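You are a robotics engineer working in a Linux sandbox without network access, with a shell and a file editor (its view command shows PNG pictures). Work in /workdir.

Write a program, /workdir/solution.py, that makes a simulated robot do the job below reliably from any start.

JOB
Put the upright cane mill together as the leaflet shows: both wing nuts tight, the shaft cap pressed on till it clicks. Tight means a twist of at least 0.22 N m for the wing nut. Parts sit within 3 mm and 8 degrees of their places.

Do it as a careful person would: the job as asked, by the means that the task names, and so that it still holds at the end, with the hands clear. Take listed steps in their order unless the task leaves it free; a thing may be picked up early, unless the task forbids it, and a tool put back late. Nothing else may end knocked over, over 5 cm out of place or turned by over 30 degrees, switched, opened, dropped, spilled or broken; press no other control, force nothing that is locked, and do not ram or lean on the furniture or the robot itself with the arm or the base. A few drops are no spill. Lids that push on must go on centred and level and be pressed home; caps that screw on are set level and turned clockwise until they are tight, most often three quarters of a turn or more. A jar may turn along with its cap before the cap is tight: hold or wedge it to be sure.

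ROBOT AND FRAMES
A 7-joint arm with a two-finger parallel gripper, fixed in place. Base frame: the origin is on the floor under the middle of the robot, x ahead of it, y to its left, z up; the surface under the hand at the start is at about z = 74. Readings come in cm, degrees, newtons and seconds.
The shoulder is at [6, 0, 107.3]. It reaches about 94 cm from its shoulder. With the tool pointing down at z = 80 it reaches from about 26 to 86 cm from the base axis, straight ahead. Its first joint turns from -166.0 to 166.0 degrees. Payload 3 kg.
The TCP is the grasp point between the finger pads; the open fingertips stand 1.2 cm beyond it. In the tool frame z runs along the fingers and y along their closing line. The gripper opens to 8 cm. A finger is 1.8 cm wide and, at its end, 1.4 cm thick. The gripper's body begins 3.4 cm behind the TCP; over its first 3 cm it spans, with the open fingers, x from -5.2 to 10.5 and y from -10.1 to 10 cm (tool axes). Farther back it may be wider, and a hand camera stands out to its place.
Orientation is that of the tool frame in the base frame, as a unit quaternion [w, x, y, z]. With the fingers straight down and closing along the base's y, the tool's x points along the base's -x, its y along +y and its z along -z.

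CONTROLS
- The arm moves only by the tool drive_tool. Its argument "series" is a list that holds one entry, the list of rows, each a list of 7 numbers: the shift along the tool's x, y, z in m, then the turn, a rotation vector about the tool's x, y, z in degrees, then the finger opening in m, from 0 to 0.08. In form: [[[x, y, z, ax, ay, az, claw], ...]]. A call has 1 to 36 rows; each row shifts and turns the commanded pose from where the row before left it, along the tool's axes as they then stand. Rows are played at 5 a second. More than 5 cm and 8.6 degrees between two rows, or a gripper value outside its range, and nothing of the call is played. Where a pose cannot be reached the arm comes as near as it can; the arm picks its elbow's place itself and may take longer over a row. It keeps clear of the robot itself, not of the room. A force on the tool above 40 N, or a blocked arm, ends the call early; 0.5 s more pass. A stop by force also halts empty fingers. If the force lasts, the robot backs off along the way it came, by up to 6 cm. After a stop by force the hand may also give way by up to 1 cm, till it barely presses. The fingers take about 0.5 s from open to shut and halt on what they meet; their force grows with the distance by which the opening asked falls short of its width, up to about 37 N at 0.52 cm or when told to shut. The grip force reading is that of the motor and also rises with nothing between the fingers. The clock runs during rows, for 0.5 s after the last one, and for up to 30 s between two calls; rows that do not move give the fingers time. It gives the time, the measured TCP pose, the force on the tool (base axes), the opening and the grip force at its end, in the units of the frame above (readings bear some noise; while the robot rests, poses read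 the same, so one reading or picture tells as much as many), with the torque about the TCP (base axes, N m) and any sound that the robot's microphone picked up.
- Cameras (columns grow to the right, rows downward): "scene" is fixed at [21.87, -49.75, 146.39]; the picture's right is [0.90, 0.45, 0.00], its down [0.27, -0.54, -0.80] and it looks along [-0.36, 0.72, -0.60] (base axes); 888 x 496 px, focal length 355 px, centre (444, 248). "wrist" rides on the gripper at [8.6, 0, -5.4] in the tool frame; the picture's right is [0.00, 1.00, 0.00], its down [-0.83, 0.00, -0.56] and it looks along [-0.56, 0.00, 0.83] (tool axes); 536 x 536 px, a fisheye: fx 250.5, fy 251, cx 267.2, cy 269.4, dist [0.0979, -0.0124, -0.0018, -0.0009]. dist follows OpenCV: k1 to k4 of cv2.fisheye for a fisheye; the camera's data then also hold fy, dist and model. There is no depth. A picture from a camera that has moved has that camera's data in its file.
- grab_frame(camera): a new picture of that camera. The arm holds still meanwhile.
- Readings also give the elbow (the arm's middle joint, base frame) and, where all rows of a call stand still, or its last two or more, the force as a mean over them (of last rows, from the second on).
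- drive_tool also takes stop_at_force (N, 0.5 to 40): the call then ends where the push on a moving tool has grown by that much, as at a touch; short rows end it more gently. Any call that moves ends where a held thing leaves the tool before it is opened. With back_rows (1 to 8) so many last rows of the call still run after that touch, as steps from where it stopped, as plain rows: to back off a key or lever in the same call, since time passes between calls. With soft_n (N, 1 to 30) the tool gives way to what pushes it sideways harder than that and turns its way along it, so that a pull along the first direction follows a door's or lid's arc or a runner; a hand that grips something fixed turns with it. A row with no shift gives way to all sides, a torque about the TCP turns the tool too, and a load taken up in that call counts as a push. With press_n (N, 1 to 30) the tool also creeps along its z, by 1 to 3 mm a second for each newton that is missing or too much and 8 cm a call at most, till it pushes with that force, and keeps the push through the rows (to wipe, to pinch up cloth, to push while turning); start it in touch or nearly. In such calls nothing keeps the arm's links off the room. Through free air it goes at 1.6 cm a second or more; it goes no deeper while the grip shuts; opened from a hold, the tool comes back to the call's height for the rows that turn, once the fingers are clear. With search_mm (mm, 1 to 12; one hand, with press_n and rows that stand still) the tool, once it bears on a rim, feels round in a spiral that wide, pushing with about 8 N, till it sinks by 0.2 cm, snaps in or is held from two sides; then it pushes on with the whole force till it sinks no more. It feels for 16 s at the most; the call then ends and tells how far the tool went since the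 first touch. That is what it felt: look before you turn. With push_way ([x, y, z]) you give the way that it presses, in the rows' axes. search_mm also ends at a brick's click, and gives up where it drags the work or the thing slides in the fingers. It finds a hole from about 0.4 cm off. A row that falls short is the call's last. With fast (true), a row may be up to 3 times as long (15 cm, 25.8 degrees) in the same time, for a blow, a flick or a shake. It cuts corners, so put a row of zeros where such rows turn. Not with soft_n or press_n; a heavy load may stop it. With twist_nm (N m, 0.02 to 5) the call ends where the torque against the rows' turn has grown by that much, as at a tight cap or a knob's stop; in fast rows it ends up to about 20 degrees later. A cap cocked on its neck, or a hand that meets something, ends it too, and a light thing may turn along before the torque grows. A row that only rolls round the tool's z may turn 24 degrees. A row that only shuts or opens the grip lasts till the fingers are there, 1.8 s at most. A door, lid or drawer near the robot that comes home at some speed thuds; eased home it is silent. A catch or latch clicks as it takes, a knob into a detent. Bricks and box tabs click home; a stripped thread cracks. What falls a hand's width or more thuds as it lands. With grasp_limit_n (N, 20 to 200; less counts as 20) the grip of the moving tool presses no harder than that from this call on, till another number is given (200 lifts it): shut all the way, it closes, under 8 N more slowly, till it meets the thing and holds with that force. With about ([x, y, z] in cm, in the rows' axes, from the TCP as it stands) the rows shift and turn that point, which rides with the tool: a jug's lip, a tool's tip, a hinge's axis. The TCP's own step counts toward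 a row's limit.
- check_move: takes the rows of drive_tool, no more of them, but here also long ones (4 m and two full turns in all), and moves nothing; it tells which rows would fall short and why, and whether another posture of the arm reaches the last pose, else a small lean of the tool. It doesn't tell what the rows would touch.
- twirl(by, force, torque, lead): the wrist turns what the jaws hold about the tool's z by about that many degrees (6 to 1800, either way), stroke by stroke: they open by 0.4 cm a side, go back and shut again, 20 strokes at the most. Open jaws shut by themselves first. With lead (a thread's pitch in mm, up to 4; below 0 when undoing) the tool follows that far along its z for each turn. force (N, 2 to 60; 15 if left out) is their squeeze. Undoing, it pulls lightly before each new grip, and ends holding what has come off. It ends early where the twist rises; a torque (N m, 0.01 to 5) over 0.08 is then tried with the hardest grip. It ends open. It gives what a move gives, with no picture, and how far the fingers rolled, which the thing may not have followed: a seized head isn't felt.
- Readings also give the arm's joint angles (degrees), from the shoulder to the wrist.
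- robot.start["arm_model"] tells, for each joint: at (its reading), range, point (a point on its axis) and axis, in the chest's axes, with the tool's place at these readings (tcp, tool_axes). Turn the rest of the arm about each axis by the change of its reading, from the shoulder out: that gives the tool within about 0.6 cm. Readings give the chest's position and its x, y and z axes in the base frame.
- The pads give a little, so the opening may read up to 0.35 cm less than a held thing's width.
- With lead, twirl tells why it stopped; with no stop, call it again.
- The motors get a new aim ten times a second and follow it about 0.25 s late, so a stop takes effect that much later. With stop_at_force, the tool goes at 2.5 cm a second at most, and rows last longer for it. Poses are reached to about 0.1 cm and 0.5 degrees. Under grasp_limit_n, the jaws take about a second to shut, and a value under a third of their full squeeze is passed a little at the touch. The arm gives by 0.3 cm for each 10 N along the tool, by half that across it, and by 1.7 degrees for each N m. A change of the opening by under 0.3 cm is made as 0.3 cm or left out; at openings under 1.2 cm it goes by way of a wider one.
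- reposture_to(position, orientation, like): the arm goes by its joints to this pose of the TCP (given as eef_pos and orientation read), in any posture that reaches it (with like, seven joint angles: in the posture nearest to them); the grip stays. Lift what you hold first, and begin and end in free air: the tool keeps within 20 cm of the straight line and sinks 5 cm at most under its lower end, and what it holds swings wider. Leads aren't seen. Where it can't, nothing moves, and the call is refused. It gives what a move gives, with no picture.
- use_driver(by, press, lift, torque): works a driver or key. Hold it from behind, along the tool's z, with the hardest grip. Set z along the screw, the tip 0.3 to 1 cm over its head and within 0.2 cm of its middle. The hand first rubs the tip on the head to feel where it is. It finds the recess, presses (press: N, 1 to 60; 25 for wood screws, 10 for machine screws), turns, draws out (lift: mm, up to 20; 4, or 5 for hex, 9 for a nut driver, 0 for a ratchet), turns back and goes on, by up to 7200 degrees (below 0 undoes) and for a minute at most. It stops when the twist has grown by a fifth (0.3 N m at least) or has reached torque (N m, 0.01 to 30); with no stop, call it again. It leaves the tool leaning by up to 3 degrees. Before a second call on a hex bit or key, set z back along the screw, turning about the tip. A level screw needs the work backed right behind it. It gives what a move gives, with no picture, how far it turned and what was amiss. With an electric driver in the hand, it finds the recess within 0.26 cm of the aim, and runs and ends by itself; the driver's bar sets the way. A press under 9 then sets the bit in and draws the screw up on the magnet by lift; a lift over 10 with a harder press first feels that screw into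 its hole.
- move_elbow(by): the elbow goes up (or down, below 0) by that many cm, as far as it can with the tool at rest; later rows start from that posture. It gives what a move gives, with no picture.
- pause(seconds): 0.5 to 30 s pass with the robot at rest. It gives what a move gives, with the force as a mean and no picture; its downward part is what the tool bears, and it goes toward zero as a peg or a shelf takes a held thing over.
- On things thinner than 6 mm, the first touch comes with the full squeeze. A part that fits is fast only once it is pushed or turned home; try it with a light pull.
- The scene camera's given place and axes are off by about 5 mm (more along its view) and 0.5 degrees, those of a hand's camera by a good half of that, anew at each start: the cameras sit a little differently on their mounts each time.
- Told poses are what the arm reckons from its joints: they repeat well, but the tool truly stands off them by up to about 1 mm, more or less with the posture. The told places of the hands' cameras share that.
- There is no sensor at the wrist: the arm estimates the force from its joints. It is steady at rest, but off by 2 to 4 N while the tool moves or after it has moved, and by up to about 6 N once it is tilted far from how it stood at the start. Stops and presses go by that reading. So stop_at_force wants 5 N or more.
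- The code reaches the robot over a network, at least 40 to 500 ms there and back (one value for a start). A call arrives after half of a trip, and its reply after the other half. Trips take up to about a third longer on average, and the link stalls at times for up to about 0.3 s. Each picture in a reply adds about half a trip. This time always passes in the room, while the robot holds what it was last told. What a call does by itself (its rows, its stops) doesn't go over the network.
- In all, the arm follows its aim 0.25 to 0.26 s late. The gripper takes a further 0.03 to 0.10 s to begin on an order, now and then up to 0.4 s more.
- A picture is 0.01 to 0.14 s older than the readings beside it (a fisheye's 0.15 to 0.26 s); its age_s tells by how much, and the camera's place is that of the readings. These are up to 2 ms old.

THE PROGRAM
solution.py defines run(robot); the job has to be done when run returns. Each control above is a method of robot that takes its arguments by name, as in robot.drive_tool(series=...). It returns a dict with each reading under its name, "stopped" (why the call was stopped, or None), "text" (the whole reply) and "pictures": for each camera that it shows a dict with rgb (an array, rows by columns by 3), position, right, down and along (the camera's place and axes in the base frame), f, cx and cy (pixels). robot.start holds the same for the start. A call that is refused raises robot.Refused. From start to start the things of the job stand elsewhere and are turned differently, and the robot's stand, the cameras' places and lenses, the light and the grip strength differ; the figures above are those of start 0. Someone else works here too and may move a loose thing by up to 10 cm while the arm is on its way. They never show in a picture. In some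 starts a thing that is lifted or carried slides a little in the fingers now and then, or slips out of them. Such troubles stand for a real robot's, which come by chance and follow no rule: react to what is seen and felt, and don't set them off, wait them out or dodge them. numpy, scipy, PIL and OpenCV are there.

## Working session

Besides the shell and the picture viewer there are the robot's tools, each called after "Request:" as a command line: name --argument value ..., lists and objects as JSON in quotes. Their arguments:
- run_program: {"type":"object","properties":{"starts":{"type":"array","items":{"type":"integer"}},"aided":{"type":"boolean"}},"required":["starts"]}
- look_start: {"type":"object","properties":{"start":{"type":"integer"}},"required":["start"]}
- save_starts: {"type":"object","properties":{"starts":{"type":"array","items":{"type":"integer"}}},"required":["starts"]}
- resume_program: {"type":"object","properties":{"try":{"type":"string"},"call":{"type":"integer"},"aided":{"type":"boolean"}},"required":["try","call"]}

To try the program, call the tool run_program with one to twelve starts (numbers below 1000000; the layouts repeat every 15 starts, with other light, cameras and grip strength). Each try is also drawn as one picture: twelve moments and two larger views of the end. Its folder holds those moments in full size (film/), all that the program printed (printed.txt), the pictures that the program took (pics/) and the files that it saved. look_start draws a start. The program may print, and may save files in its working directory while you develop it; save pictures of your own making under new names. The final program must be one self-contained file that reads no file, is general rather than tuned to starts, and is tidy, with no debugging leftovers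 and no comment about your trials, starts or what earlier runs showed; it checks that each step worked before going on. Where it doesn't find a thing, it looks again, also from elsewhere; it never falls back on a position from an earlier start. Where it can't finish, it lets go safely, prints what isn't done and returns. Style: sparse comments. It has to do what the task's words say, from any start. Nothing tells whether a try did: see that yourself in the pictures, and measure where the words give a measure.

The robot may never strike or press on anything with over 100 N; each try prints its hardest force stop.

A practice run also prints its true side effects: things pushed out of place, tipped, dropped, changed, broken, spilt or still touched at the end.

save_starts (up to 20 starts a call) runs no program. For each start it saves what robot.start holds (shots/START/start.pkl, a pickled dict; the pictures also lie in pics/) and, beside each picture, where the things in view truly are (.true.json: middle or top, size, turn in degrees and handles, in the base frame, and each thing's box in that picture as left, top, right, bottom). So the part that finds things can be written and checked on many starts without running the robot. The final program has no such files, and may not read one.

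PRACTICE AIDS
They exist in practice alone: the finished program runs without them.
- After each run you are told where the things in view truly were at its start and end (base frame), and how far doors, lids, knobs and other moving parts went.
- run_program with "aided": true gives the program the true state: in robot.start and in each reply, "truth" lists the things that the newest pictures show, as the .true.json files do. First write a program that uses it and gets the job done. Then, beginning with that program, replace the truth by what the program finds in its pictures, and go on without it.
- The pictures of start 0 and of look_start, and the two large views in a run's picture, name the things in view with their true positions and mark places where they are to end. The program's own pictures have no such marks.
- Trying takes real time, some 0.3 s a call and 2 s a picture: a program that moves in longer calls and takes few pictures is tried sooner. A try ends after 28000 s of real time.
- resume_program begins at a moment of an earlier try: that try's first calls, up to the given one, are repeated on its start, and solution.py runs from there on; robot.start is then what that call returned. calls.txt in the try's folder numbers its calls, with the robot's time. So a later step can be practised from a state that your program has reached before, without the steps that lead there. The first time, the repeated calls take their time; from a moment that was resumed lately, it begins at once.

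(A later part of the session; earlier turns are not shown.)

```bash
cd /workdir && ls && wc -l src/* *.py && cat build.sh mk.sh
```

```text
build.sh
core.py
dev.py
e1.py
lib0.py
mk.sh
mount0.pkl
pics
runs
shots
solution.py
src
start0
t1.py
t2.py
t3.py
t4.py
t5.py
t6.py
t7.py
t8.py
t9.py
t_base.py
t_nut.py
t_skill.py
tab.py
v
vis.py
   235 src/a_geom.py
   166 src/b_shapes.py
   185 src/c_vision.py
   175 src/e_arm.py
   147 src/f_plan.py
    48 src/g_grasps.py
   956 core.py
    54 dev.py
    21 e1.py
    42 lib0.py
  1022 solution.py
    21 t1.py
    17 t2.py
     3 t3.py
     5 t4.py
     9 t5.py
    14 t6.py
    16 t7.py
    12 t8.py
    22 t9.py
    43 t_base.py
     6 t_nut.py
    64 t_skill.py
    11 tab.py
    50 vis.py
  3344 total
#!/bin/bash
cd /workdir; cat src/[a-y]_*.py > core.py
if [ -n "$1" ]; then cat core.py $1 > solution.py; else cat core.py src/z_run.py > solution.py; fi
#!/bin/bash
# mk.sh test.py : core + harness + test -> solution.py
cd /workdir; cat src/[a-y]_*.py > core.py
python3 - "$@" <<'P'
import sys,pickle,zlib,base64,numpy as np
s=pickle.load(open('shots/0/start.pkl','rb')); s['pictures']={'wrist':{k:v for k,v in s['pictures']['wrist'].items() if k!='rgb'}}
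b=base64.b64encode(zlib.compress(pickle.dumps(s))).decode()
open('solution.py','w').write(open('core.py').read()+open('t_base.py').read().replace('@START0@',b)+''.join('\n'+open(f).read() for f in sys.argv[1:]))
P
```

```bash
cd /workdir && cat src/a_geom.py src/b_shapes.py
```

```text
"""Assembles the upright cane mill. Lengths are in cm, angles in degrees, poses are 4x4 matrices."""
import collections
import functools
import itertools

import cv2
import numpy as np
from scipy import ndimage
from scipy.spatial import ConvexHull
from scipy.spatial.transform import Rotation

EX, EY, UP = np.eye(3)
TOOL_DOWN = np.diag([-1.0, 1.0, -1.0, 1.0])


# ---------------------------------------------------------------- geometry

def unit(v):
    v = np.asarray(v, float)
    return v / (np.linalg.norm(v, axis=-1, keepdims=True) + 1e-12)


def shift(*xyz):
    T = np.eye(4)
    T[:3, 3] = xyz[0] if len(xyz) == 1 else xyz
    return T


def spin(rotvec, pivot=(0, 0, 0)):
    T = np.eye(4)
    T[:3, :3] = Rotation.from_rotvec(rotvec, degrees=True).as_matrix()
    T[:3, 3] = pivot - T[:3, :3] @ pivot
    return T


def rx(angle):
    return spin(EX * angle)


def ry(angle):
    return spin(EY * angle)


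def rz(angle):
    return spin(UP * angle)


def inv(T):
    out = np.eye(4)
    out[:3, :3] = T[:3, :3].T
    out[:3, 3] = -T[:3, :3].T @ T[:3, 3]
    return out


def apply(T, points):
    return np.asarray(points, float) @ T[:3, :3].T + T[:3, 3]


def rotvec(T):
    return Rotation.from_matrix(T[:3, :3]).as_rotvec(degrees=True)


def heading(v):
    return float(np.degrees(np.arctan2(v[1], v[0])))


def toward(angle):
    return np.array([np.cos(np.radians(angle)), np.sin(np.radians(angle)), 0.0])


def yaw_of(T):
    return heading(T[:3, 0])


def tilt_of(T):
    return float(np.degrees(np.arccos(np.clip(T[2, 2], -1, 1))))


def wrap(angle, period=360.0):
    return (angle + period / 2) % period - period / 2


def gap(A, B):
    return float(np.linalg.norm(A[:3, 3] - B[:3, 3]))


def flat_gap(A, B):
    return float(np.linalg.norm(A[:2, 3] - B[:2, 3]))


def between(A, B, t):
    T = A @ spin(rotvec(inv(A) @ B) * t)
    T[:3, 3] = A[:3, 3] * (1 - t) + B[:3, 3] * t
    return T


def raised(T, height):
    return shift(0, 0, height) @ T


def ring(radius, count, z=0.0, phase=0.0):
    a = np.radians(phase) + np.arange(count) * 2 * np.pi / count
    return np.stack([radius * np.cos(a), radius * np.sin(a), np.full(count, z)], 1)


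def cuboid(xs, ys, zs):
    return np.array(list(itertools.product(xs, ys, zs)), float)


class Solid:
    """A convex body."""

    def __init__(self, points):
        hull = ConvexHull(points)
        planes = np.unique(np.round(hull.equations, 4), axis=0)
        self.normals, self.offsets = planes[:, :3], planes[:, 3]
        self.corners, self.faces = hull.points[hull.vertices], hull.points[hull.simplices]
        self.centre = (self.corners.min(0) + self.corners.max(0)) / 2
        self.radius = np.linalg.norm(self.corners - self.centre, axis=1).max()

    def distance(self, points):
        return (points @ self.normals.T + self.offsets).max(-1)

    def hides(self, points, eye):
        rays = eye - points
        t = np.clip(((self.centre - points) * rays).sum(1) / (rays * rays).sum(1), 0, 1)
        hidden = np.linalg.norm(points + t[:, None] * rays - self.centre, axis=1) < self.radius
        if hidden.any():
            depth = points[hidden] @ self.normals.T + self.offsets + 0.03
            rate = rays[hidden] @ self.normals.T + 1e-12
            t = -depth / rate
            enter = np.where(rate < 0, t, 0).max(1).clip(0)
            hidden[hidden] = np.where(rate > 0, t, 1).min(1) > enter
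        return hidden


class Shape:
    """A union of convex bodies with the edges that a camera sees on it."""

    def __init__(self, spacing=0.15, grain=0.35):
        self.spacing, self.grain = spacing, grain
        self.solids, self.cones = [], []
        self.edges = np.zeros((0, 4, 3))
        self.tags = np.zeros(0, object)

    def _add(self, points, tangents, one, other, tag):
        new = np.stack(np.broadcast_arrays(points, tangents, one, other), 1)
        self.edges = np.concatenate([self.edges, new])
        self.tags = np.concatenate([self.tags, [tag] * len(new)])

    def body(self, points):
        self.solids.append(Solid(points))

    def line(self, a, b, one, other=None, tag=''):
        a, b = np.asarray(a, float), np.asarray(b, float)
        n = max(1, round(np.linalg.norm(b - a) / self.spacing))
        t = (np.arange(n)[:, None] + 0.5) / n
        self._add(a + t * (b - a), unit(b - a), one, one if other is None else other, tag)

    def circle(self, radius, z, one=(0, 1), other=(0, 1), at=(0, 0), tag=''):
        """one and other are the (radial, axial) normals of the faces that meet there."""
        out = ring(1.0, max(12, round(2 * np.pi * radius / self.spacing)))
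        self._add(out * radius + [*at, z], np.cross(UP, out),
                  out * one[0] + UP * one[1], out * other[0] + UP * other[1], tag)

    def round(self, r0, z0, z1, r1=None, at=(0, 0), rims=(True, True), tag=''):
        r1 = r0 if r1 is None else r1
        self.body(np.vstack([ring(r0, 20, z0), ring(r1, 20, z1)]) + [*at, 0])
        self.cones.append((np.array([*at, 0.0]), r0, z0, r1, z1, tag))
        side = unit([z1 - z0, r0 - r1])
        if rims[0]:
            self.circle(r0, z0, side, (0, -1), at, tag + ' foot')
        if rims[1]:
            self.circle(r1, z1, side, (0, 1), at, tag + ' top')

    def outline(self, corners, z, up=1, walls=True, T=np.eye(4), tag=''):
        """The edges of a flat face; its corners go counter-clockwise."""
        pts = apply(T, [[x, y, z] for x, y in np.asarray(corners)[:, :2]])
        face = T[:3, 2] * up
        for a, b in zip(pts, np.roll(pts, -1, 0)):
            self.line(a, b, face, unit(np.cross(b - a, T[:3, 2])) if walls else face, tag)

    def prism(self, corners, z0, z1, T=np.eye(4), solid=True, uprights=True, tag=''):
        flat = np.array([[x, y, 0] for x, y in np.asarray(corners)[:, :2]], float)
        if solid:
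            self.body(apply(T, np.vstack([flat + UP * z0, flat + UP * z1])))
        self.outline(corners, z0, -1, T=T, tag=tag + ' foot')
        self.outline(corners, z1, 1, T=T, tag=tag + ' top')
        if uprights:
            walls = unit(np.cross(np.roll(flat, -1, 0) - flat, UP)) @ T[:3, :3].T
            for p, one, other in zip(flat, walls, np.roll(walls, 1, 0)):
                self.line(apply(T, p + UP * z0), apply(T, p + UP * z1), one, other, tag + ' side')

    def hides(self, points, eye):
        hidden = np.zeros(len(points), bool)
        for solid in self.solids:
            hidden |= solid.hides(points, eye)
        return hidden

    def distance(self, points):
        return np.min([solid.distance(points) for solid in self.solids], 0)

    def points(self):
        """Points all over the surface."""
        points = []
        for face in (face for solid in self.solids for face in solid.faces):
            n = int(np.linalg.norm(face - np.roll(face, 1, 0), axis=1).max() / 0.3) + 1
            i, j = np.nonzero(np.add.outer(np.arange(n + 1), np.arange(n + 1)) <= n)
            points.append(np.stack([i, j, n - i - j], 1) / n @ face)
        points = np.vstack(points)
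        points = points[self.distance(points) > -0.05]
        return points[np.unique(np.round(points / self.grain), axis=0, return_index=True)[1]]

    def contour(self, eye):
        """Points, tangents and tags of the edges and silhouettes seen from eye."""
        rays = unit(eye - self.edges[:, 0])
        facing = np.maximum((rays * self.edges[:, 2]).sum(1), (rays * self.edges[:, 3]).sum(1)) > 0.05
        points, tangents, tags = [self.edges[facing, 0]], [self.edges[facing, 1]], [self.tags[facing]]
        for at, r0, z0, r1, z1, tag in self.cones:
            e = eye - at
            cosine = (r0 + (r1 - r0) * (e[2] - z0) / (z1 - z0)) / (np.hypot(e[0], e[1]) + 1e-9)
            if abs(cosine) < 0.95:
                n = max(1, round((z1 - z0) / self.spacing))
                t = (np.arange(n)[:, None] + 0.5) / n
                for sign in (-1, 1):
                    out = toward(heading(e) + sign * np.degrees(np.arccos(cosine)))
                    a, b = at + out * r0 + UP * z0, at + out * r1 + UP * z1
                    points.append(a + t * (b - a))
                    tangents.append(np.tile(unit(b - a), (n, 1)))
                    tags.append(np.array([tag + ' wall'] * n, object))
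        points, tangents, tags = np.vstack(points), np.vstack(tangents), np.concatenate(tags)
        seen = ~self.hides(points, eye)
        return points[seen], tangents[seen], tags[seen]


# ---------------------------------------------------------------- the parts and the hand

PITCH = 5.1
POST_X = 11.5
TRAY_Z = 3.6
BOSS_Z = 5.6
POST_Z = 14.8
STUD_Z = 17.8
TEETH = 14


def rounded_box(x, y, radius, steps=5):
    return np.vstack([ring(radius, 4 * steps, phase=90 * k)[:steps + 1, :2] + [sx * (x - radius), sy * (y - radius)]
                      for k, (sx, sy) in enumerate([(1, 1), (-1, 1), (-1, -1), (1, -1)])])


def hexagon(flats):
    return ring(flats / np.sqrt(3), 6, phase=30)


def make_frame():
    """x runs to the right as seen from the spout, which lies on the -y side."""
    s = Shape(0.3, 0.6)
    tray = rounded_box(13.4, 5.0, 2.0)
    for sign in (-1, 1):
        s.body(cuboid((-12, 12), (4.7 * sign, 4.95 * sign), (2, TRAY_Z + 0.75)))
        s.body(cuboid((13.05 * sign, 13.35 * sign), (-3.5, 3.5), (2, TRAY_Z + 0.75)))
        s.body(np.vstack([cuboid((9.8 * sign, 12.6 * sign), (-8.8, 8.8), (0, 0.4)),
                          cuboid((10.2 * sign, 12.2 * sign), (-4.5, 4.5), (2.6,))]))
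    s.body(cuboid((-1.4, 1.4), (-9.0, -4.5), (2.2, 4.0)))
    s.body(np.vstack([np.c_[tray, np.full(len(tray), z)] for z in (0.0, TRAY_Z)]))
    s.outline(tray, TRAY_Z + 0.8, tag='tray')
    for x in (-PITCH, 0, PITCH):
        s.round(1.79, TRAY_Z, BOSS_Z, at=(x, 0), rims=(False, True), tag=f'boss{x}')
        s.circle(1.075, BOSS_Z - 0.03, at=(x, 0), tag=f'bore{x}')
    for x in (-POST_X, POST_X):
        s.round(1.3, TRAY_Z, POST_Z, 1.1, at=(x, 0), rims=(False, True), tag=f'post{x}')
        s.round(0.39, POST_Z, STUD_Z - 0.15, at=(x, 0), rims=(False, False), tag=f'stud{x}')
        s.round(0.39, STUD_Z - 0.15, STUD_Z, 0.3, at=(x, 0), rims=(False, True), tag=f'studtip{x}')
    return s


def make_bush():
    s = Shape()
    s.round(1.0, 0.06, 1.4, rims=(True, False), tag='barrel')
    s.round(1.48, 1.4, 2.18, tag='flange')
    s.circle(0.78, 2.2, tag='bore')
    return s


def make_gear():
    s = Shape()
    tooth = np.array([[2.1, -0.27], [2.5, -0.23], [2.85, -0.07], [2.85, 0.07], [2.5, 0.23], [2.1, 0.27]])
    teeth = [apply(rz(k * 360 / TEETH), np.c_[tooth, np.zeros(6)]) for k in range(TEETH)]
    s.prism(np.vstack(teeth), 0, 1.2, solid=False, uprights=False, tag='teeth')
    s.body(np.vstack([ring(2.12, 20), ring(2.12, 20, 1.2)]))
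    for t in teeth:
        s.body(np.vstack([t, t + UP * 1.2]))
    s.round(1.35, 1.2, 2.2, rims=(False, True), tag='hub')
    s.outline(hexagon(1.7), 2.2, walls=False, tag='hex')
    return s


def make_roller(long):
    s = Shape(0.2)
    s.round(0.69, 0.1, 2.0, rims=(False, False), tag='stub')
    s.round(2.43, 2.05, 7.83, tag='drum')
    s.prism(hexagon(1.55), 7.85, 9.8, tag='hex')
    if long:
        s.round(0.69, 9.8, 12.4, rims=(False, True), tag='journal')
        s.prism(hexagon(1.1), 12.5, 15.5, tag='drive')
        s.round(0.4, 15.5, 17.05, rims=(False, False), tag='tip')
        s.round(0.4, 17.05, 17.2, 0.27, rims=(False, True), tag='tipend')
    else:
        s.round(0.69, 9.8, 12.9, rims=(False, False), tag='journal')
        s.round(0.69, 12.9, 13.1, 0.53, rims=(False, True), tag='tipend')
    return s


def make_plate():
    s = Shape(0.3)
    s.prism(rounded_box(13.5, 2.32, 2.1), 0, 1.4, uprights=False, tag='plate')
    for z, up in ((0, -1), (1.4, 1)):
        for x, radius in ((-POST_X, 0.47), (-PITCH, 1.09), (0, 1.09), (PITCH, 1.09), (POST_X, 0.47)):
            s.circle(radius, z, (0, up), (0, up), (x, 0), f'hole{x}')
    return s


def make_nut():
    s = Shape(0.12)
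    s.round(0.95, 0, 1.3, 0.73, tag='body')
    s.circle(0.48, 0, (0, -1), (0, -1), tag='bore')
    wing = np.array([[0.85, 0.3], [1.33, 0.38], [2.18, 1.5], [2.15, 2.05], [1.85, 2.38], [1.3, 2.3], [0.68, 1.25]])
    for turn in (0, 180):
        s.prism(wing, -0.17, 0.17, rz(turn) @ rx(90), uprights=False, tag='wing')
    return s


def make_cap():
    s = Shape()
    s.round(1.1, 0.03, 1.2, rims=(True, False), tag='side')
    s.round(1.1, 1.2, 1.45, 1.16, rims=(False, False), tag='bead')
    s.round(1.16, 1.45, 1.92, 0.92, rims=(False, True), tag='crown')
    return s


def make_crank():
    """The hub's foot is the origin; the arm runs along x."""
    s = Shape(0.25)
    s.round(1.28, 0, 3.35, tag='hub')
    s.outline(hexagon(1.12), 3.38, walls=False, tag='hex')
    s.prism([(0.5, -0.87), (15.4, -0.87), (15.4, 0.87), (0.5, 0.87)], 2.45, 3.35, uprights=False, tag='arm')
    s.round(1.2, 4.6, 8.6, at=(14.75, 0), rims=(False, False), tag='handle')
    s.body(np.vstack([ring(0.8, 12, 3.35), ring(1.15, 12, 4.6), ring(1.15, 12, 8.6), ring(0.9, 12, 9.6)]) + [14.75, 0, 0])
    return s


def make_finger():
    """The finger on the +y side, its pad's face at y = 0."""
    s = Shape()
    s.body(cuboid((-0.92, 0.92), (0, 1.5), (-0.62, 1.22)))
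    s.body(np.vstack([cuboid((-0.92, 0.92), (0.75, 1.6), (-0.55,)), cuboid((-1.08, 1.08), (1.6, 2.7), (-2.5,))]))
    s.body(cuboid((-1.08, 1.08), (0.9, 2.7), (-4.0, -2.5)))
    return s


def make_pad_marks():
    s = Shape(0.06)
    for side in (-1, 1):
        x, face = 0.87 * side, EX * side
        s.line((x, 0.15, 0.9), (x, 0.75, 0.9), face, tag='tip')
        s.line((x, 0.93, -0.4), (x, 0.93, 0.75), face, tag='seam')
        s.line((x, 1.45, -0.4), (x, 1.45, 0.75), face, tag='back')
        s.line((-0.83 * side, 0.15, -0.58), (-0.83 * side, 0.65, -0.58), face, tag='far')
    s.line((-0.65, 0.8, -0.58), (0.65, 0.8, -0.58), -UP, tag='root')
    return s


def make_palm():
    s = Shape()
    s.body(np.vstack([cuboid((-1.6, 1.6), (-9.6, 9.6), (-3.6,)), cuboid((-2.2, 2.2), (-10.3, 10.3), (-4.8,)),
                      cuboid((-2.7, 2.7), (-10.3, 10.3), (-11.0,))]))
    return s


def make_hand():
    """All that is fixed to the tool, apart from the fingers."""
    s = make_palm()
    s.body(cuboid((-5.25, -2.5), (-1.7, 1.7), (-8.6, -4.7)))
    s.body(apply(shift(9.2, 0, -6.9) @ ry(-34), cuboid((-1.35, 1.35), (-1.35, 1.35), (-1.3, 1.3))))
    s.body(np.vstack([cuboid((2.5,), (-0.6, 0.6), (-10.5, -9.0)), cuboid((8.5,), (-0.6, 0.6), (-8.2, -6.6))]))
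    s.body(cuboid((-4.2, 4.2), (-10.3, 10.8), (-16.5, -11.5)))
    s.body(np.vstack([ring(5.0, 8, -11.0), ring(5.5, 8, -27.0)]))
    return s


HAND = make_hand()
FRAME, FINGER, PAD_MARKS, PALM = make_frame(), make_finger(), make_pad_marks(), make_palm()
SHAPES = {'bush': make_bush(), 'gear': make_gear(), 'short': make_roller(False), 'long': make_roller(True),
          'plate': make_plate(), 'nut': make_nut(), 'cap': make_cap(), 'crank': make_crank()}


def finger_poses(tool, opening):
    return [tool @ rz(turn) @ shift(0, opening / 2, 0) for turn in (0, 180)]
```

```bash
cd /workdir && cat src/c_vision.py src/e_arm.py
```

```text
# ---------------------------------------------------------------- pictures and model fitting

def camera_pose(picture):
    T = shift(picture['position'])
    axes = np.array([picture['right'], picture['down'], picture['along']], float).T
    T[:3, :3] = Rotation.from_matrix(axes).as_matrix()
    return T


class View:
    """One picture. A wrist picture follows rig.mount, the calibrated place of the camera on the tool."""

    def __init__(self, picture, rig=None, opening=8.0):
        self.rgb = np.ascontiguousarray(picture['rgb'])
        self.focal = np.array([picture['f'], picture.get('fy', picture['f'])])
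        self.centre = np.array([picture['cx'], picture['cy']])
        self.dist = picture['dist'] if picture.get('model') == 'fisheye' else None
        self.told, self.rig, self.opening = camera_pose(picture), rig, opening
        lab = cv2.cvtColor(self.rgb.astype(np.float32) / 255, cv2.COLOR_RGB2Lab)
        lab[..., 0] = 20 * np.sqrt(lab[..., 0] + 4)
        self.lab = cv2.GaussianBlur(lab, (0, 0), 0.6)

    @property
    def tool(self):
        return self.told @ inv(self.rig.told_mount)

    @property
    def pose(self):
        return self.told if self.rig is None else self.tool @ self.rig.mount

    @property
    def eye(self):
        return self.pose[:3, 3]

    def _stretch(self, angle):
        return 1 + sum(k * angle ** (2 * i + 2) for i, k in enumerate(self.dist))

    def project(self, points):
        c = apply(inv(self.pose), points)
        if self.dist is None:
            return self.centre + self.focal * c[..., :2] / np.maximum(c[..., 2:], 1e-3)
        r = np.linalg.norm(c[..., :2], axis=-1, keepdims=True) + 1e-9
        angle = np.minimum(np.arctan2(r, c[..., 2:]), 1.5)
        return self.centre + self.focal * c[..., :2] / r * angle * self._stretch(angle)

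    def rays(self, pixels):
        xy = (np.asarray(pixels, float) - self.centre) / self.focal
        r = np.linalg.norm(xy, axis=-1, keepdims=True) + 1e-9
        angle = np.arctan(r)
        if self.dist is not None:
            for _ in range(8):
                angle = r / self._stretch(angle)
        return np.concatenate([xy / r * np.sin(angle), np.cos(angle)], -1) @ self.pose[:3, :3].T

    def on_level(self, pixels, z):
        rays = self.rays(pixels)
        return self.eye + rays * (z - self.eye[2]) / np.minimum(rays[..., 2:], -1e-3)

    def inside(self, pixels, margin=4):
        height, width = self.rgb.shape[:2]
        ok = ((pixels >= margin) & (pixels < np.array([width, height]) - 1 - margin)).all(-1)
        if self.dist is not None:
            ok &= np.linalg.norm((pixels - self.centre) / self.focal, axis=-1) < 1.17
        return ok

    def hand(self):
        if self.rig is None:
            return []
        return [(PALM, self.tool)] + [(FINGER, T) for T in finger_poses(self.tool, self.opening)]

    def sees(self, points, blockers=(), past_hand=False):
        seen = self.inside(self.project(points))
        for shape, T in [*([] if past_hand else self.hand()), *blockers]:
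            back = inv(T)
            seen[seen] = ~shape.hides(apply(back, points[seen]), apply(back, self.eye))
        return seen

    def sample(self, pixels, image=None):
        flat = pixels.reshape(len(pixels), -1, 2).astype(np.float32)
        out = cv2.remap(self.lab if image is None else image, flat, None, cv2.INTER_LINEAR,
                        borderMode=cv2.BORDER_REPLICATE)
        return out.reshape(pixels.shape[:-1] + out.shape[2:])


def visible_edges(shape, T, view, blockers=(), only=None):
    points, tangents, tags = shape.contour(apply(inv(T), view.eye))
    points, tangents = apply(T, points), tangents @ T[:3, :3].T
    keep = view.sees(points, blockers, shape is PAD_MARKS) & (np.abs((unit(points - view.eye) * tangents).sum(1)) < 0.97)
    if only:
        keep &= np.array([tag.startswith(only) for tag in tags], bool)
    return points[keep], tangents[keep], tags[keep]


def match_edges(view, points, tangents, reach):
    """For each edge point: its miss in pixels, the miss's gradient in space, and a weight."""
    pixels = view.project(points)
    jacobian = np.stack([(view.project(points + 0.01 * e) - pixels) / 0.01 for e in np.eye(3)], -1)
    along = unit((jacobian @ tangents[..., None])[..., 0])
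    across = along[:, ::-1] * [1, -1]
    steps = np.arange(-reach - 1, reach + 1.01, 0.5)
    line = pixels[:, None] + steps[:, None] * across[:, None]
    colour = np.mean([view.sample(line + k * along[:, None]) for k in (-1, 0, 1)], 0)
    slope = np.linalg.norm(colour[:, 2:] - colour[:, :-2], axis=-1)
    inner, steps = slope[:, 1:-1], steps[2:-2]
    peaks = np.where((inner >= slope[:, :-2]) & (inner > slope[:, 2:]), inner, 0)
    best = (np.sqrt(peaks) * np.exp(-(steps / reach) ** 2)).argmax(1)
    rows = np.arange(len(points))
    left, top, right = (slope[rows, best + k] for k in range(3))
    miss = steps[best] + 0.25 * np.clip((left - right) / np.minimum(left - 2 * top + right, -1e-6), -1, 1)
    strength = peaks[rows, best]
    return miss, (across[:, None] @ jacobian)[:, 0], strength ** 2 / (strength ** 2 + 25)


FLAT = (1, 1, 0, 0, 0, 1)
SLIDE = (1, 1, 0, 0, 0, 0)
FREE = (1, 1, 1, 1, 1, 1)


def fit(shape, T, views, freedom=FLAT, reaches=(5, 3, 2, 1.5), blockers=(), only=None, axes=None, pivot=None):
    """Moves a pose onto the edges in the pictures and tells what share of them it explains.

    freedom scales the expected shifts (0.5 cm) and turns (10 degrees) along the given axes.
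    """
    axes = np.eye(3) if axes is None else axes[:3, :3]
    scale = np.array(freedom) * np.repeat([0.5, np.radians(10)], 3)
    pivot = np.zeros(3) if pivot is None else pivot
    total, share = np.zeros(6), 0.0
    for reach in reaches:
        terms = []
        for view in views:
            points, tangents, _ = visible_edges(shape, T, view, blockers, only)
            if len(points):
                terms.append((points, *match_edges(view, points, tangents, reach)))
        if sum(len(term[0]) for term in terms) < 10:
            return T, 0.0
        points, miss, gradient, weight = (np.concatenate(column) for column in zip(*terms))
        centre = apply(T, pivot)
        A = np.hstack([gradient @ axes, np.cross(points - centre, gradient) @ axes]) * scale
        step = np.zeros(6)
        for _ in range(6):
            w = weight / (1 + ((miss - A @ step) / (0.3 * reach)) ** 2)
            step = np.linalg.solve((A.T * w) @ A + 4 * np.eye(6), (A.T * w) @ miss - 4 * total)
        total += step
        share = float(np.mean(weight * np.exp(-(miss - A @ step) ** 2)))
        step *= scale
        T = shift(axes @ step[:3]) @ spin(axes @ np.degrees(step[3:]), centre) @ T
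    return T, share


def calibrate(rig, views, things, fingers=True, reaches=(8, 6, 4, 3, 2, 2, 1.5, 1.5)):
    """Fits the wrist camera's mount together with the poses of [shape, pose] things that stand level."""
    size = 6 + 4 * len(things)
    prior = np.diag([1 / 0.3 ** 2] * 3 + [1 / np.radians(0.4) ** 2] * 3 + [1, 1, 10, 10] * len(things))
    total = np.zeros(size)
    for reach in reaches:
        blocks = []
        for view in views:
            tool = view.tool
            targets = [(k, shape, T) for k, (shape, T) in enumerate(things)]
            targets += [(None, PAD_MARKS, T) for T in finger_poses(tool, view.opening) if fingers]
            for k, shape, T in targets:
                others = [thing for i, thing in enumerate(things) if i != k]
                points, tangents, _ = visible_edges(shape, T, view, others)
                if not len(points):
                    continue
                miss, gradient, weight = match_edges(view, points, tangents, reach)
                A = np.zeros((len(points), size))
                A[:, :3] = -gradient @ tool[:3, :3]
                A[:, 3:6] = -np.cross(points - view.eye, gradient) @ tool[:3, :3]
                if k is not None:
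                    A[:, 6 + 4 * k:9 + 4 * k] = gradient
                    A[:, 9 + 4 * k] = np.cross(points - T[:3, 3], gradient)[:, 2]
                blocks.append((A, miss, weight))
        A, miss, weight = (np.concatenate(column) for column in zip(*blocks))
        step = np.zeros(size)
        for _ in range(6):
            w = weight / (1 + ((miss - A @ step) / (0.3 * reach)) ** 2)
            step = np.linalg.solve((A.T * w) @ A + prior, (A.T * w) @ miss - prior @ total)
        total += step
        rig.mount = shift(step[:3]) @ spin(np.degrees(step[3:6]), rig.mount[:3, 3]) @ rig.mount
        for thing, move in zip(things, step[6:].reshape(-1, 4)):
            thing[1] = shift(move[:3]) @ thing[1] @ rz(np.degrees(move[3]))
    return float(np.mean(weight * np.exp(-(miss - A @ step) ** 2)))


# ---------------------------------------------------------------- the arm

class Trouble(Exception):
    """A step did not go as planned."""


class Lost(Trouble):
    """The part has left the fingers."""


class Kinematics:
    """Works on whole batches of joint angles or poses."""

    def __init__(self, start):
        model, chest = start['arm_model'], np.array(start['chest position'])
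        self.home, self.limits = np.array(model['at']), np.array(model['range'])
        self.points, self.axes = np.array(model['point']) + chest, unit(model['axis'])
        self.tool = shift(model['tcp'] + chest)
        self.tool[:3, :3] = Rotation.from_matrix(np.transpose(model['tool_axes'])).as_matrix()
        self.shoulder = self.points[0]

    def forward(self, joints):
        """Tool poses, and the points and axes of the joints."""
        T = np.tile(np.eye(4), (len(joints), 1, 1))
        points, axes = [], []
        for point, axis, angles in zip(self.points, self.axes, (joints - self.home).T):
            points.append(T[:, :3, :3] @ point + T[:, :3, 3])
            axes.append(T[:, :3, :3] @ axis)
            step = np.tile(np.eye(4), (len(joints), 1, 1))
            step[:, :3, :3] = Rotation.from_rotvec(angles[:, None] * axis, degrees=True).as_matrix()
            step[:, :3, 3] = point - step[:, :3, :3] @ point
            T = T @ step
        return T @ self.tool, np.stack(points, 1), np.stack(axes, 1)

    def inverse(self, poses, seed=None):
        """Joint angles for the poses, and how awkward each is (inf: out of reach)."""
        poses = np.asarray(poses)
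        if seed is None:
            away = poses[:, :2, 3] - self.shoulder[:2]
            azimuth = np.degrees(np.arctan2(away[:, 1], away[:, 0]))
            upright = poses[:, :3, 1] - poses[:, 2:3, 1] * (poses[:, :3, 2] - UP) / (poses[:, 2:3, 2] - 1.0001)
            yaw = np.degrees(np.arctan2(-upright[:, 0], upright[:, 1]))
            joints = np.tile([0.0, 30, 0, 95, 0, 55, 0], (len(poses), 1))
            joints[:, 0], joints[:, 6] = azimuth, wrap(azimuth - yaw + 45) - 45
        else:
            joints = np.array(np.broadcast_to(seed, (len(poses), 7)), float)
        low, high = self.limits.T + [[4], [-4]]
        low[3] = 30
        for k in range(45):
            T, points, axes = self.forward(joints)
            turn = Rotation.from_matrix(poses[:, :3, :3] @ T[:, :3, :3].transpose(0, 2, 1)).as_rotvec()
            error = np.hstack([poses[:, :3, 3] - T[:, :3, 3], 25 * turn])
            J = np.concatenate([np.cross(axes, T[:, None, :3, 3] - points), 25 * axes], 2).transpose(0, 2, 1)
            ease = np.zeros_like(joints)
            if k < 35:
                ease[:, 2] = -0.1 * joints[:, 2]
                ease += 0.3 * (np.clip(joints, low + 15, high - 15) - joints)
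            ease = np.radians(ease)
            rest = error - (J @ ease[..., None])[..., 0]
            gram = J @ J.transpose(0, 2, 1) + 4 * np.eye(6)
            step = np.degrees(ease + (J.transpose(0, 2, 1) @ np.linalg.solve(gram, rest[..., None]))[..., 0])
            step /= np.maximum(1, np.abs(step).max(1, keepdims=True) / 12)
            joints = np.clip(joints + step, low, high)
        room = np.minimum(joints - low, high - joints)
        strain = (np.clip(1 - room / 20, 0, 1) ** 2).sum(1) * 2 + np.clip(1 - joints[:, 5] / 20, 0, 2)
        strain += 0.3 * (joints[:, 2] / 45) ** 2
        return joints, np.where(np.linalg.norm(error, axis=1) < 0.15, strain, np.inf)

    def solve(self, poses):
        """Like inverse, but tries other wrist postures where the first one is awkward."""
        joints, strain = self.inverse(poses)
        for twist in (-80, 80):
            again = np.flatnonzero((strain > 1) & (poses[:, 2, 2] > -0.8))
            if len(again):
                seed = joints[again] * [1, 0, 0, 0, 0, 0, 0] + [0, 35, 0, 100, twist, 75, 0]
                roll = (np.linalg.inv(self.forward(seed)[0]) @ poses[again])
                seed[:, 6] = wrap(np.degrees(np.arctan2(roll[:, 1, 0] - roll[:, 0, 1], roll[:, 0, 0] + roll[:, 1, 1])) + 45) - 45
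                other, cost = self.inverse(poses[again], seed)
                better = cost < strain[again]
                joints[again[better]], strain[again[better]] = other[better], cost[better]
        return joints, strain

    def links(self, joints):
        """Centres of balls that hold the wrist and the forearm."""
        points = self.forward(joints[None])[1][0]
        return np.array([points[4] + t * (points[3] - points[4]) for t in (0, 0.2, 0.4, 0.6)])


def eased(count):
    t = np.arange(1, count + 1) / count
    return t if count < 3 else 0.5 * t + 0.25 * (1 - np.cos(np.pi * t))


class Arm:
    def __init__(self, robot, start):
        self.robot, self.kin = robot, Kinematics(start)
        self.read(start)
        self.claw = self.opening
        self.mounts = [inv(self.tool) @ camera_pose(start['pictures']['wrist'])]
        self.told_mount = self.mount = self.mounts[0]

    def read(self, reply):
        w, x, y, z = reply['orientation']
        self.tool = shift(reply['eef_pos'])
        self.tool[:3, :3] = Rotation.from_quat([x, y, z, w]).as_matrix()
        self.joints, self.opening = np.array(reply['joint angles']), reply['grip_width']
        self.force, self.torque = np.array(reply['contact_force']), np.array(reply['torque'])
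        self.stopped, self.text = reply['stopped'], reply['text']

    def look(self):
        picture = self.robot.grab_frame(camera='wrist')['pictures']['wrist']
        self.mounts.append(inv(self.tool) @ camera_pose(picture))
        return View(picture, self, self.opening)

    def average_mount(self):
        """Takes the noise of the pose readings out of the camera's told place on the tool."""
        mean = shift(np.mean([T[:3, 3] for T in self.mounts], 0))
        mean[:3, :3] = Rotation.from_matrix([T[:3, :3] for T in self.mounts]).mean().as_matrix()
        self.told_mount = self.mount = mean

    def play(self, poses, claw=None, **options):
        """Drives through the poses and tells whether it got to the end."""
        self.claw = float(np.clip(self.claw if claw is None else claw, 0, 8))
        rows = []
        for A, B in zip([self.tool, *poses], poses):
            step = inv(A) @ B
            rows.append([*map(float, step[:3, 3] / 100), *map(float, rotvec(step)), self.claw / 100])
        for i in range(0, len(rows), 36):
            self.read(self.robot.drive_tool(series=[rows[i:i + 36]], **options))
            if self.stopped:
                return False
        return True

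    @staticmethod
    def segment(A, B, stride=4.0, swing=8.0):
        rows = max(gap(A, B) / stride, np.linalg.norm(rotvec(inv(A) @ B)) / swing)
        return [between(A, B, t) for t in eased(int(rows * 1.35) + 1)]

    def line(self, T, stride=4.0, swing=8.0, rest=0, **options):
        return self.play(self.segment(self.tool, T, stride, swing) + [T] * rest, **options)

    def follow(self, path, stride=3.6, swing=7.0, rest=1, **options):
        """Drives along the poses at an even pace, gently at both ends."""
        steps = [max(gap(A, B) / stride, np.linalg.norm(rotvec(inv(A) @ B)) / swing, 1e-3)
                 for A, B in zip(path, path[1:])]
        marks = np.concatenate([[0], np.cumsum(steps)])
        count = int(marks[-1]) + 3
        pace = np.minimum(1, (np.minimum(np.arange(count), np.arange(count)[::-1]) + 1) / 3)
        poses = []
        for at in np.cumsum(pace) / pace.sum() * marks[-1]:
            k = min(np.searchsorted(marks, at, 'right') - 1, len(steps) - 1)
            poses.append(between(path[k], path[k + 1], (at - marks[k]) / steps[k]))
        return self.play(poses + [path[-1]] * rest, **options)

    def settle(self, T, within=0.035, tries=4):
        """Small corrections against the friction of the joints."""
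        for k in range(tries):
            turn = np.linalg.norm(rotvec(inv(self.tool) @ T))
            if flat_gap(self.tool, T) < within and gap(self.tool, T) < 3 * within and turn < 0.8:
                break
            goal = between(self.tool, T, 1.0 if k == 0 or gap(self.tool, T) > 0.3 else 0.7)
            if turn < 0.5:
                goal[:3, :3] = self.tool[:3, :3]
            if not self.line(goal, 1.5):
                return False
        return gap(self.tool, T) < 0.3

    def grip(self, opening, **options):
        self.play([self.tool], opening, **options)

    def roll(self, angle, **options):
        count = int(abs(angle) / 12) + 1
        return self.play([self.tool @ rz(angle * (k + 1) / count) for k in range(count)], **options)
```

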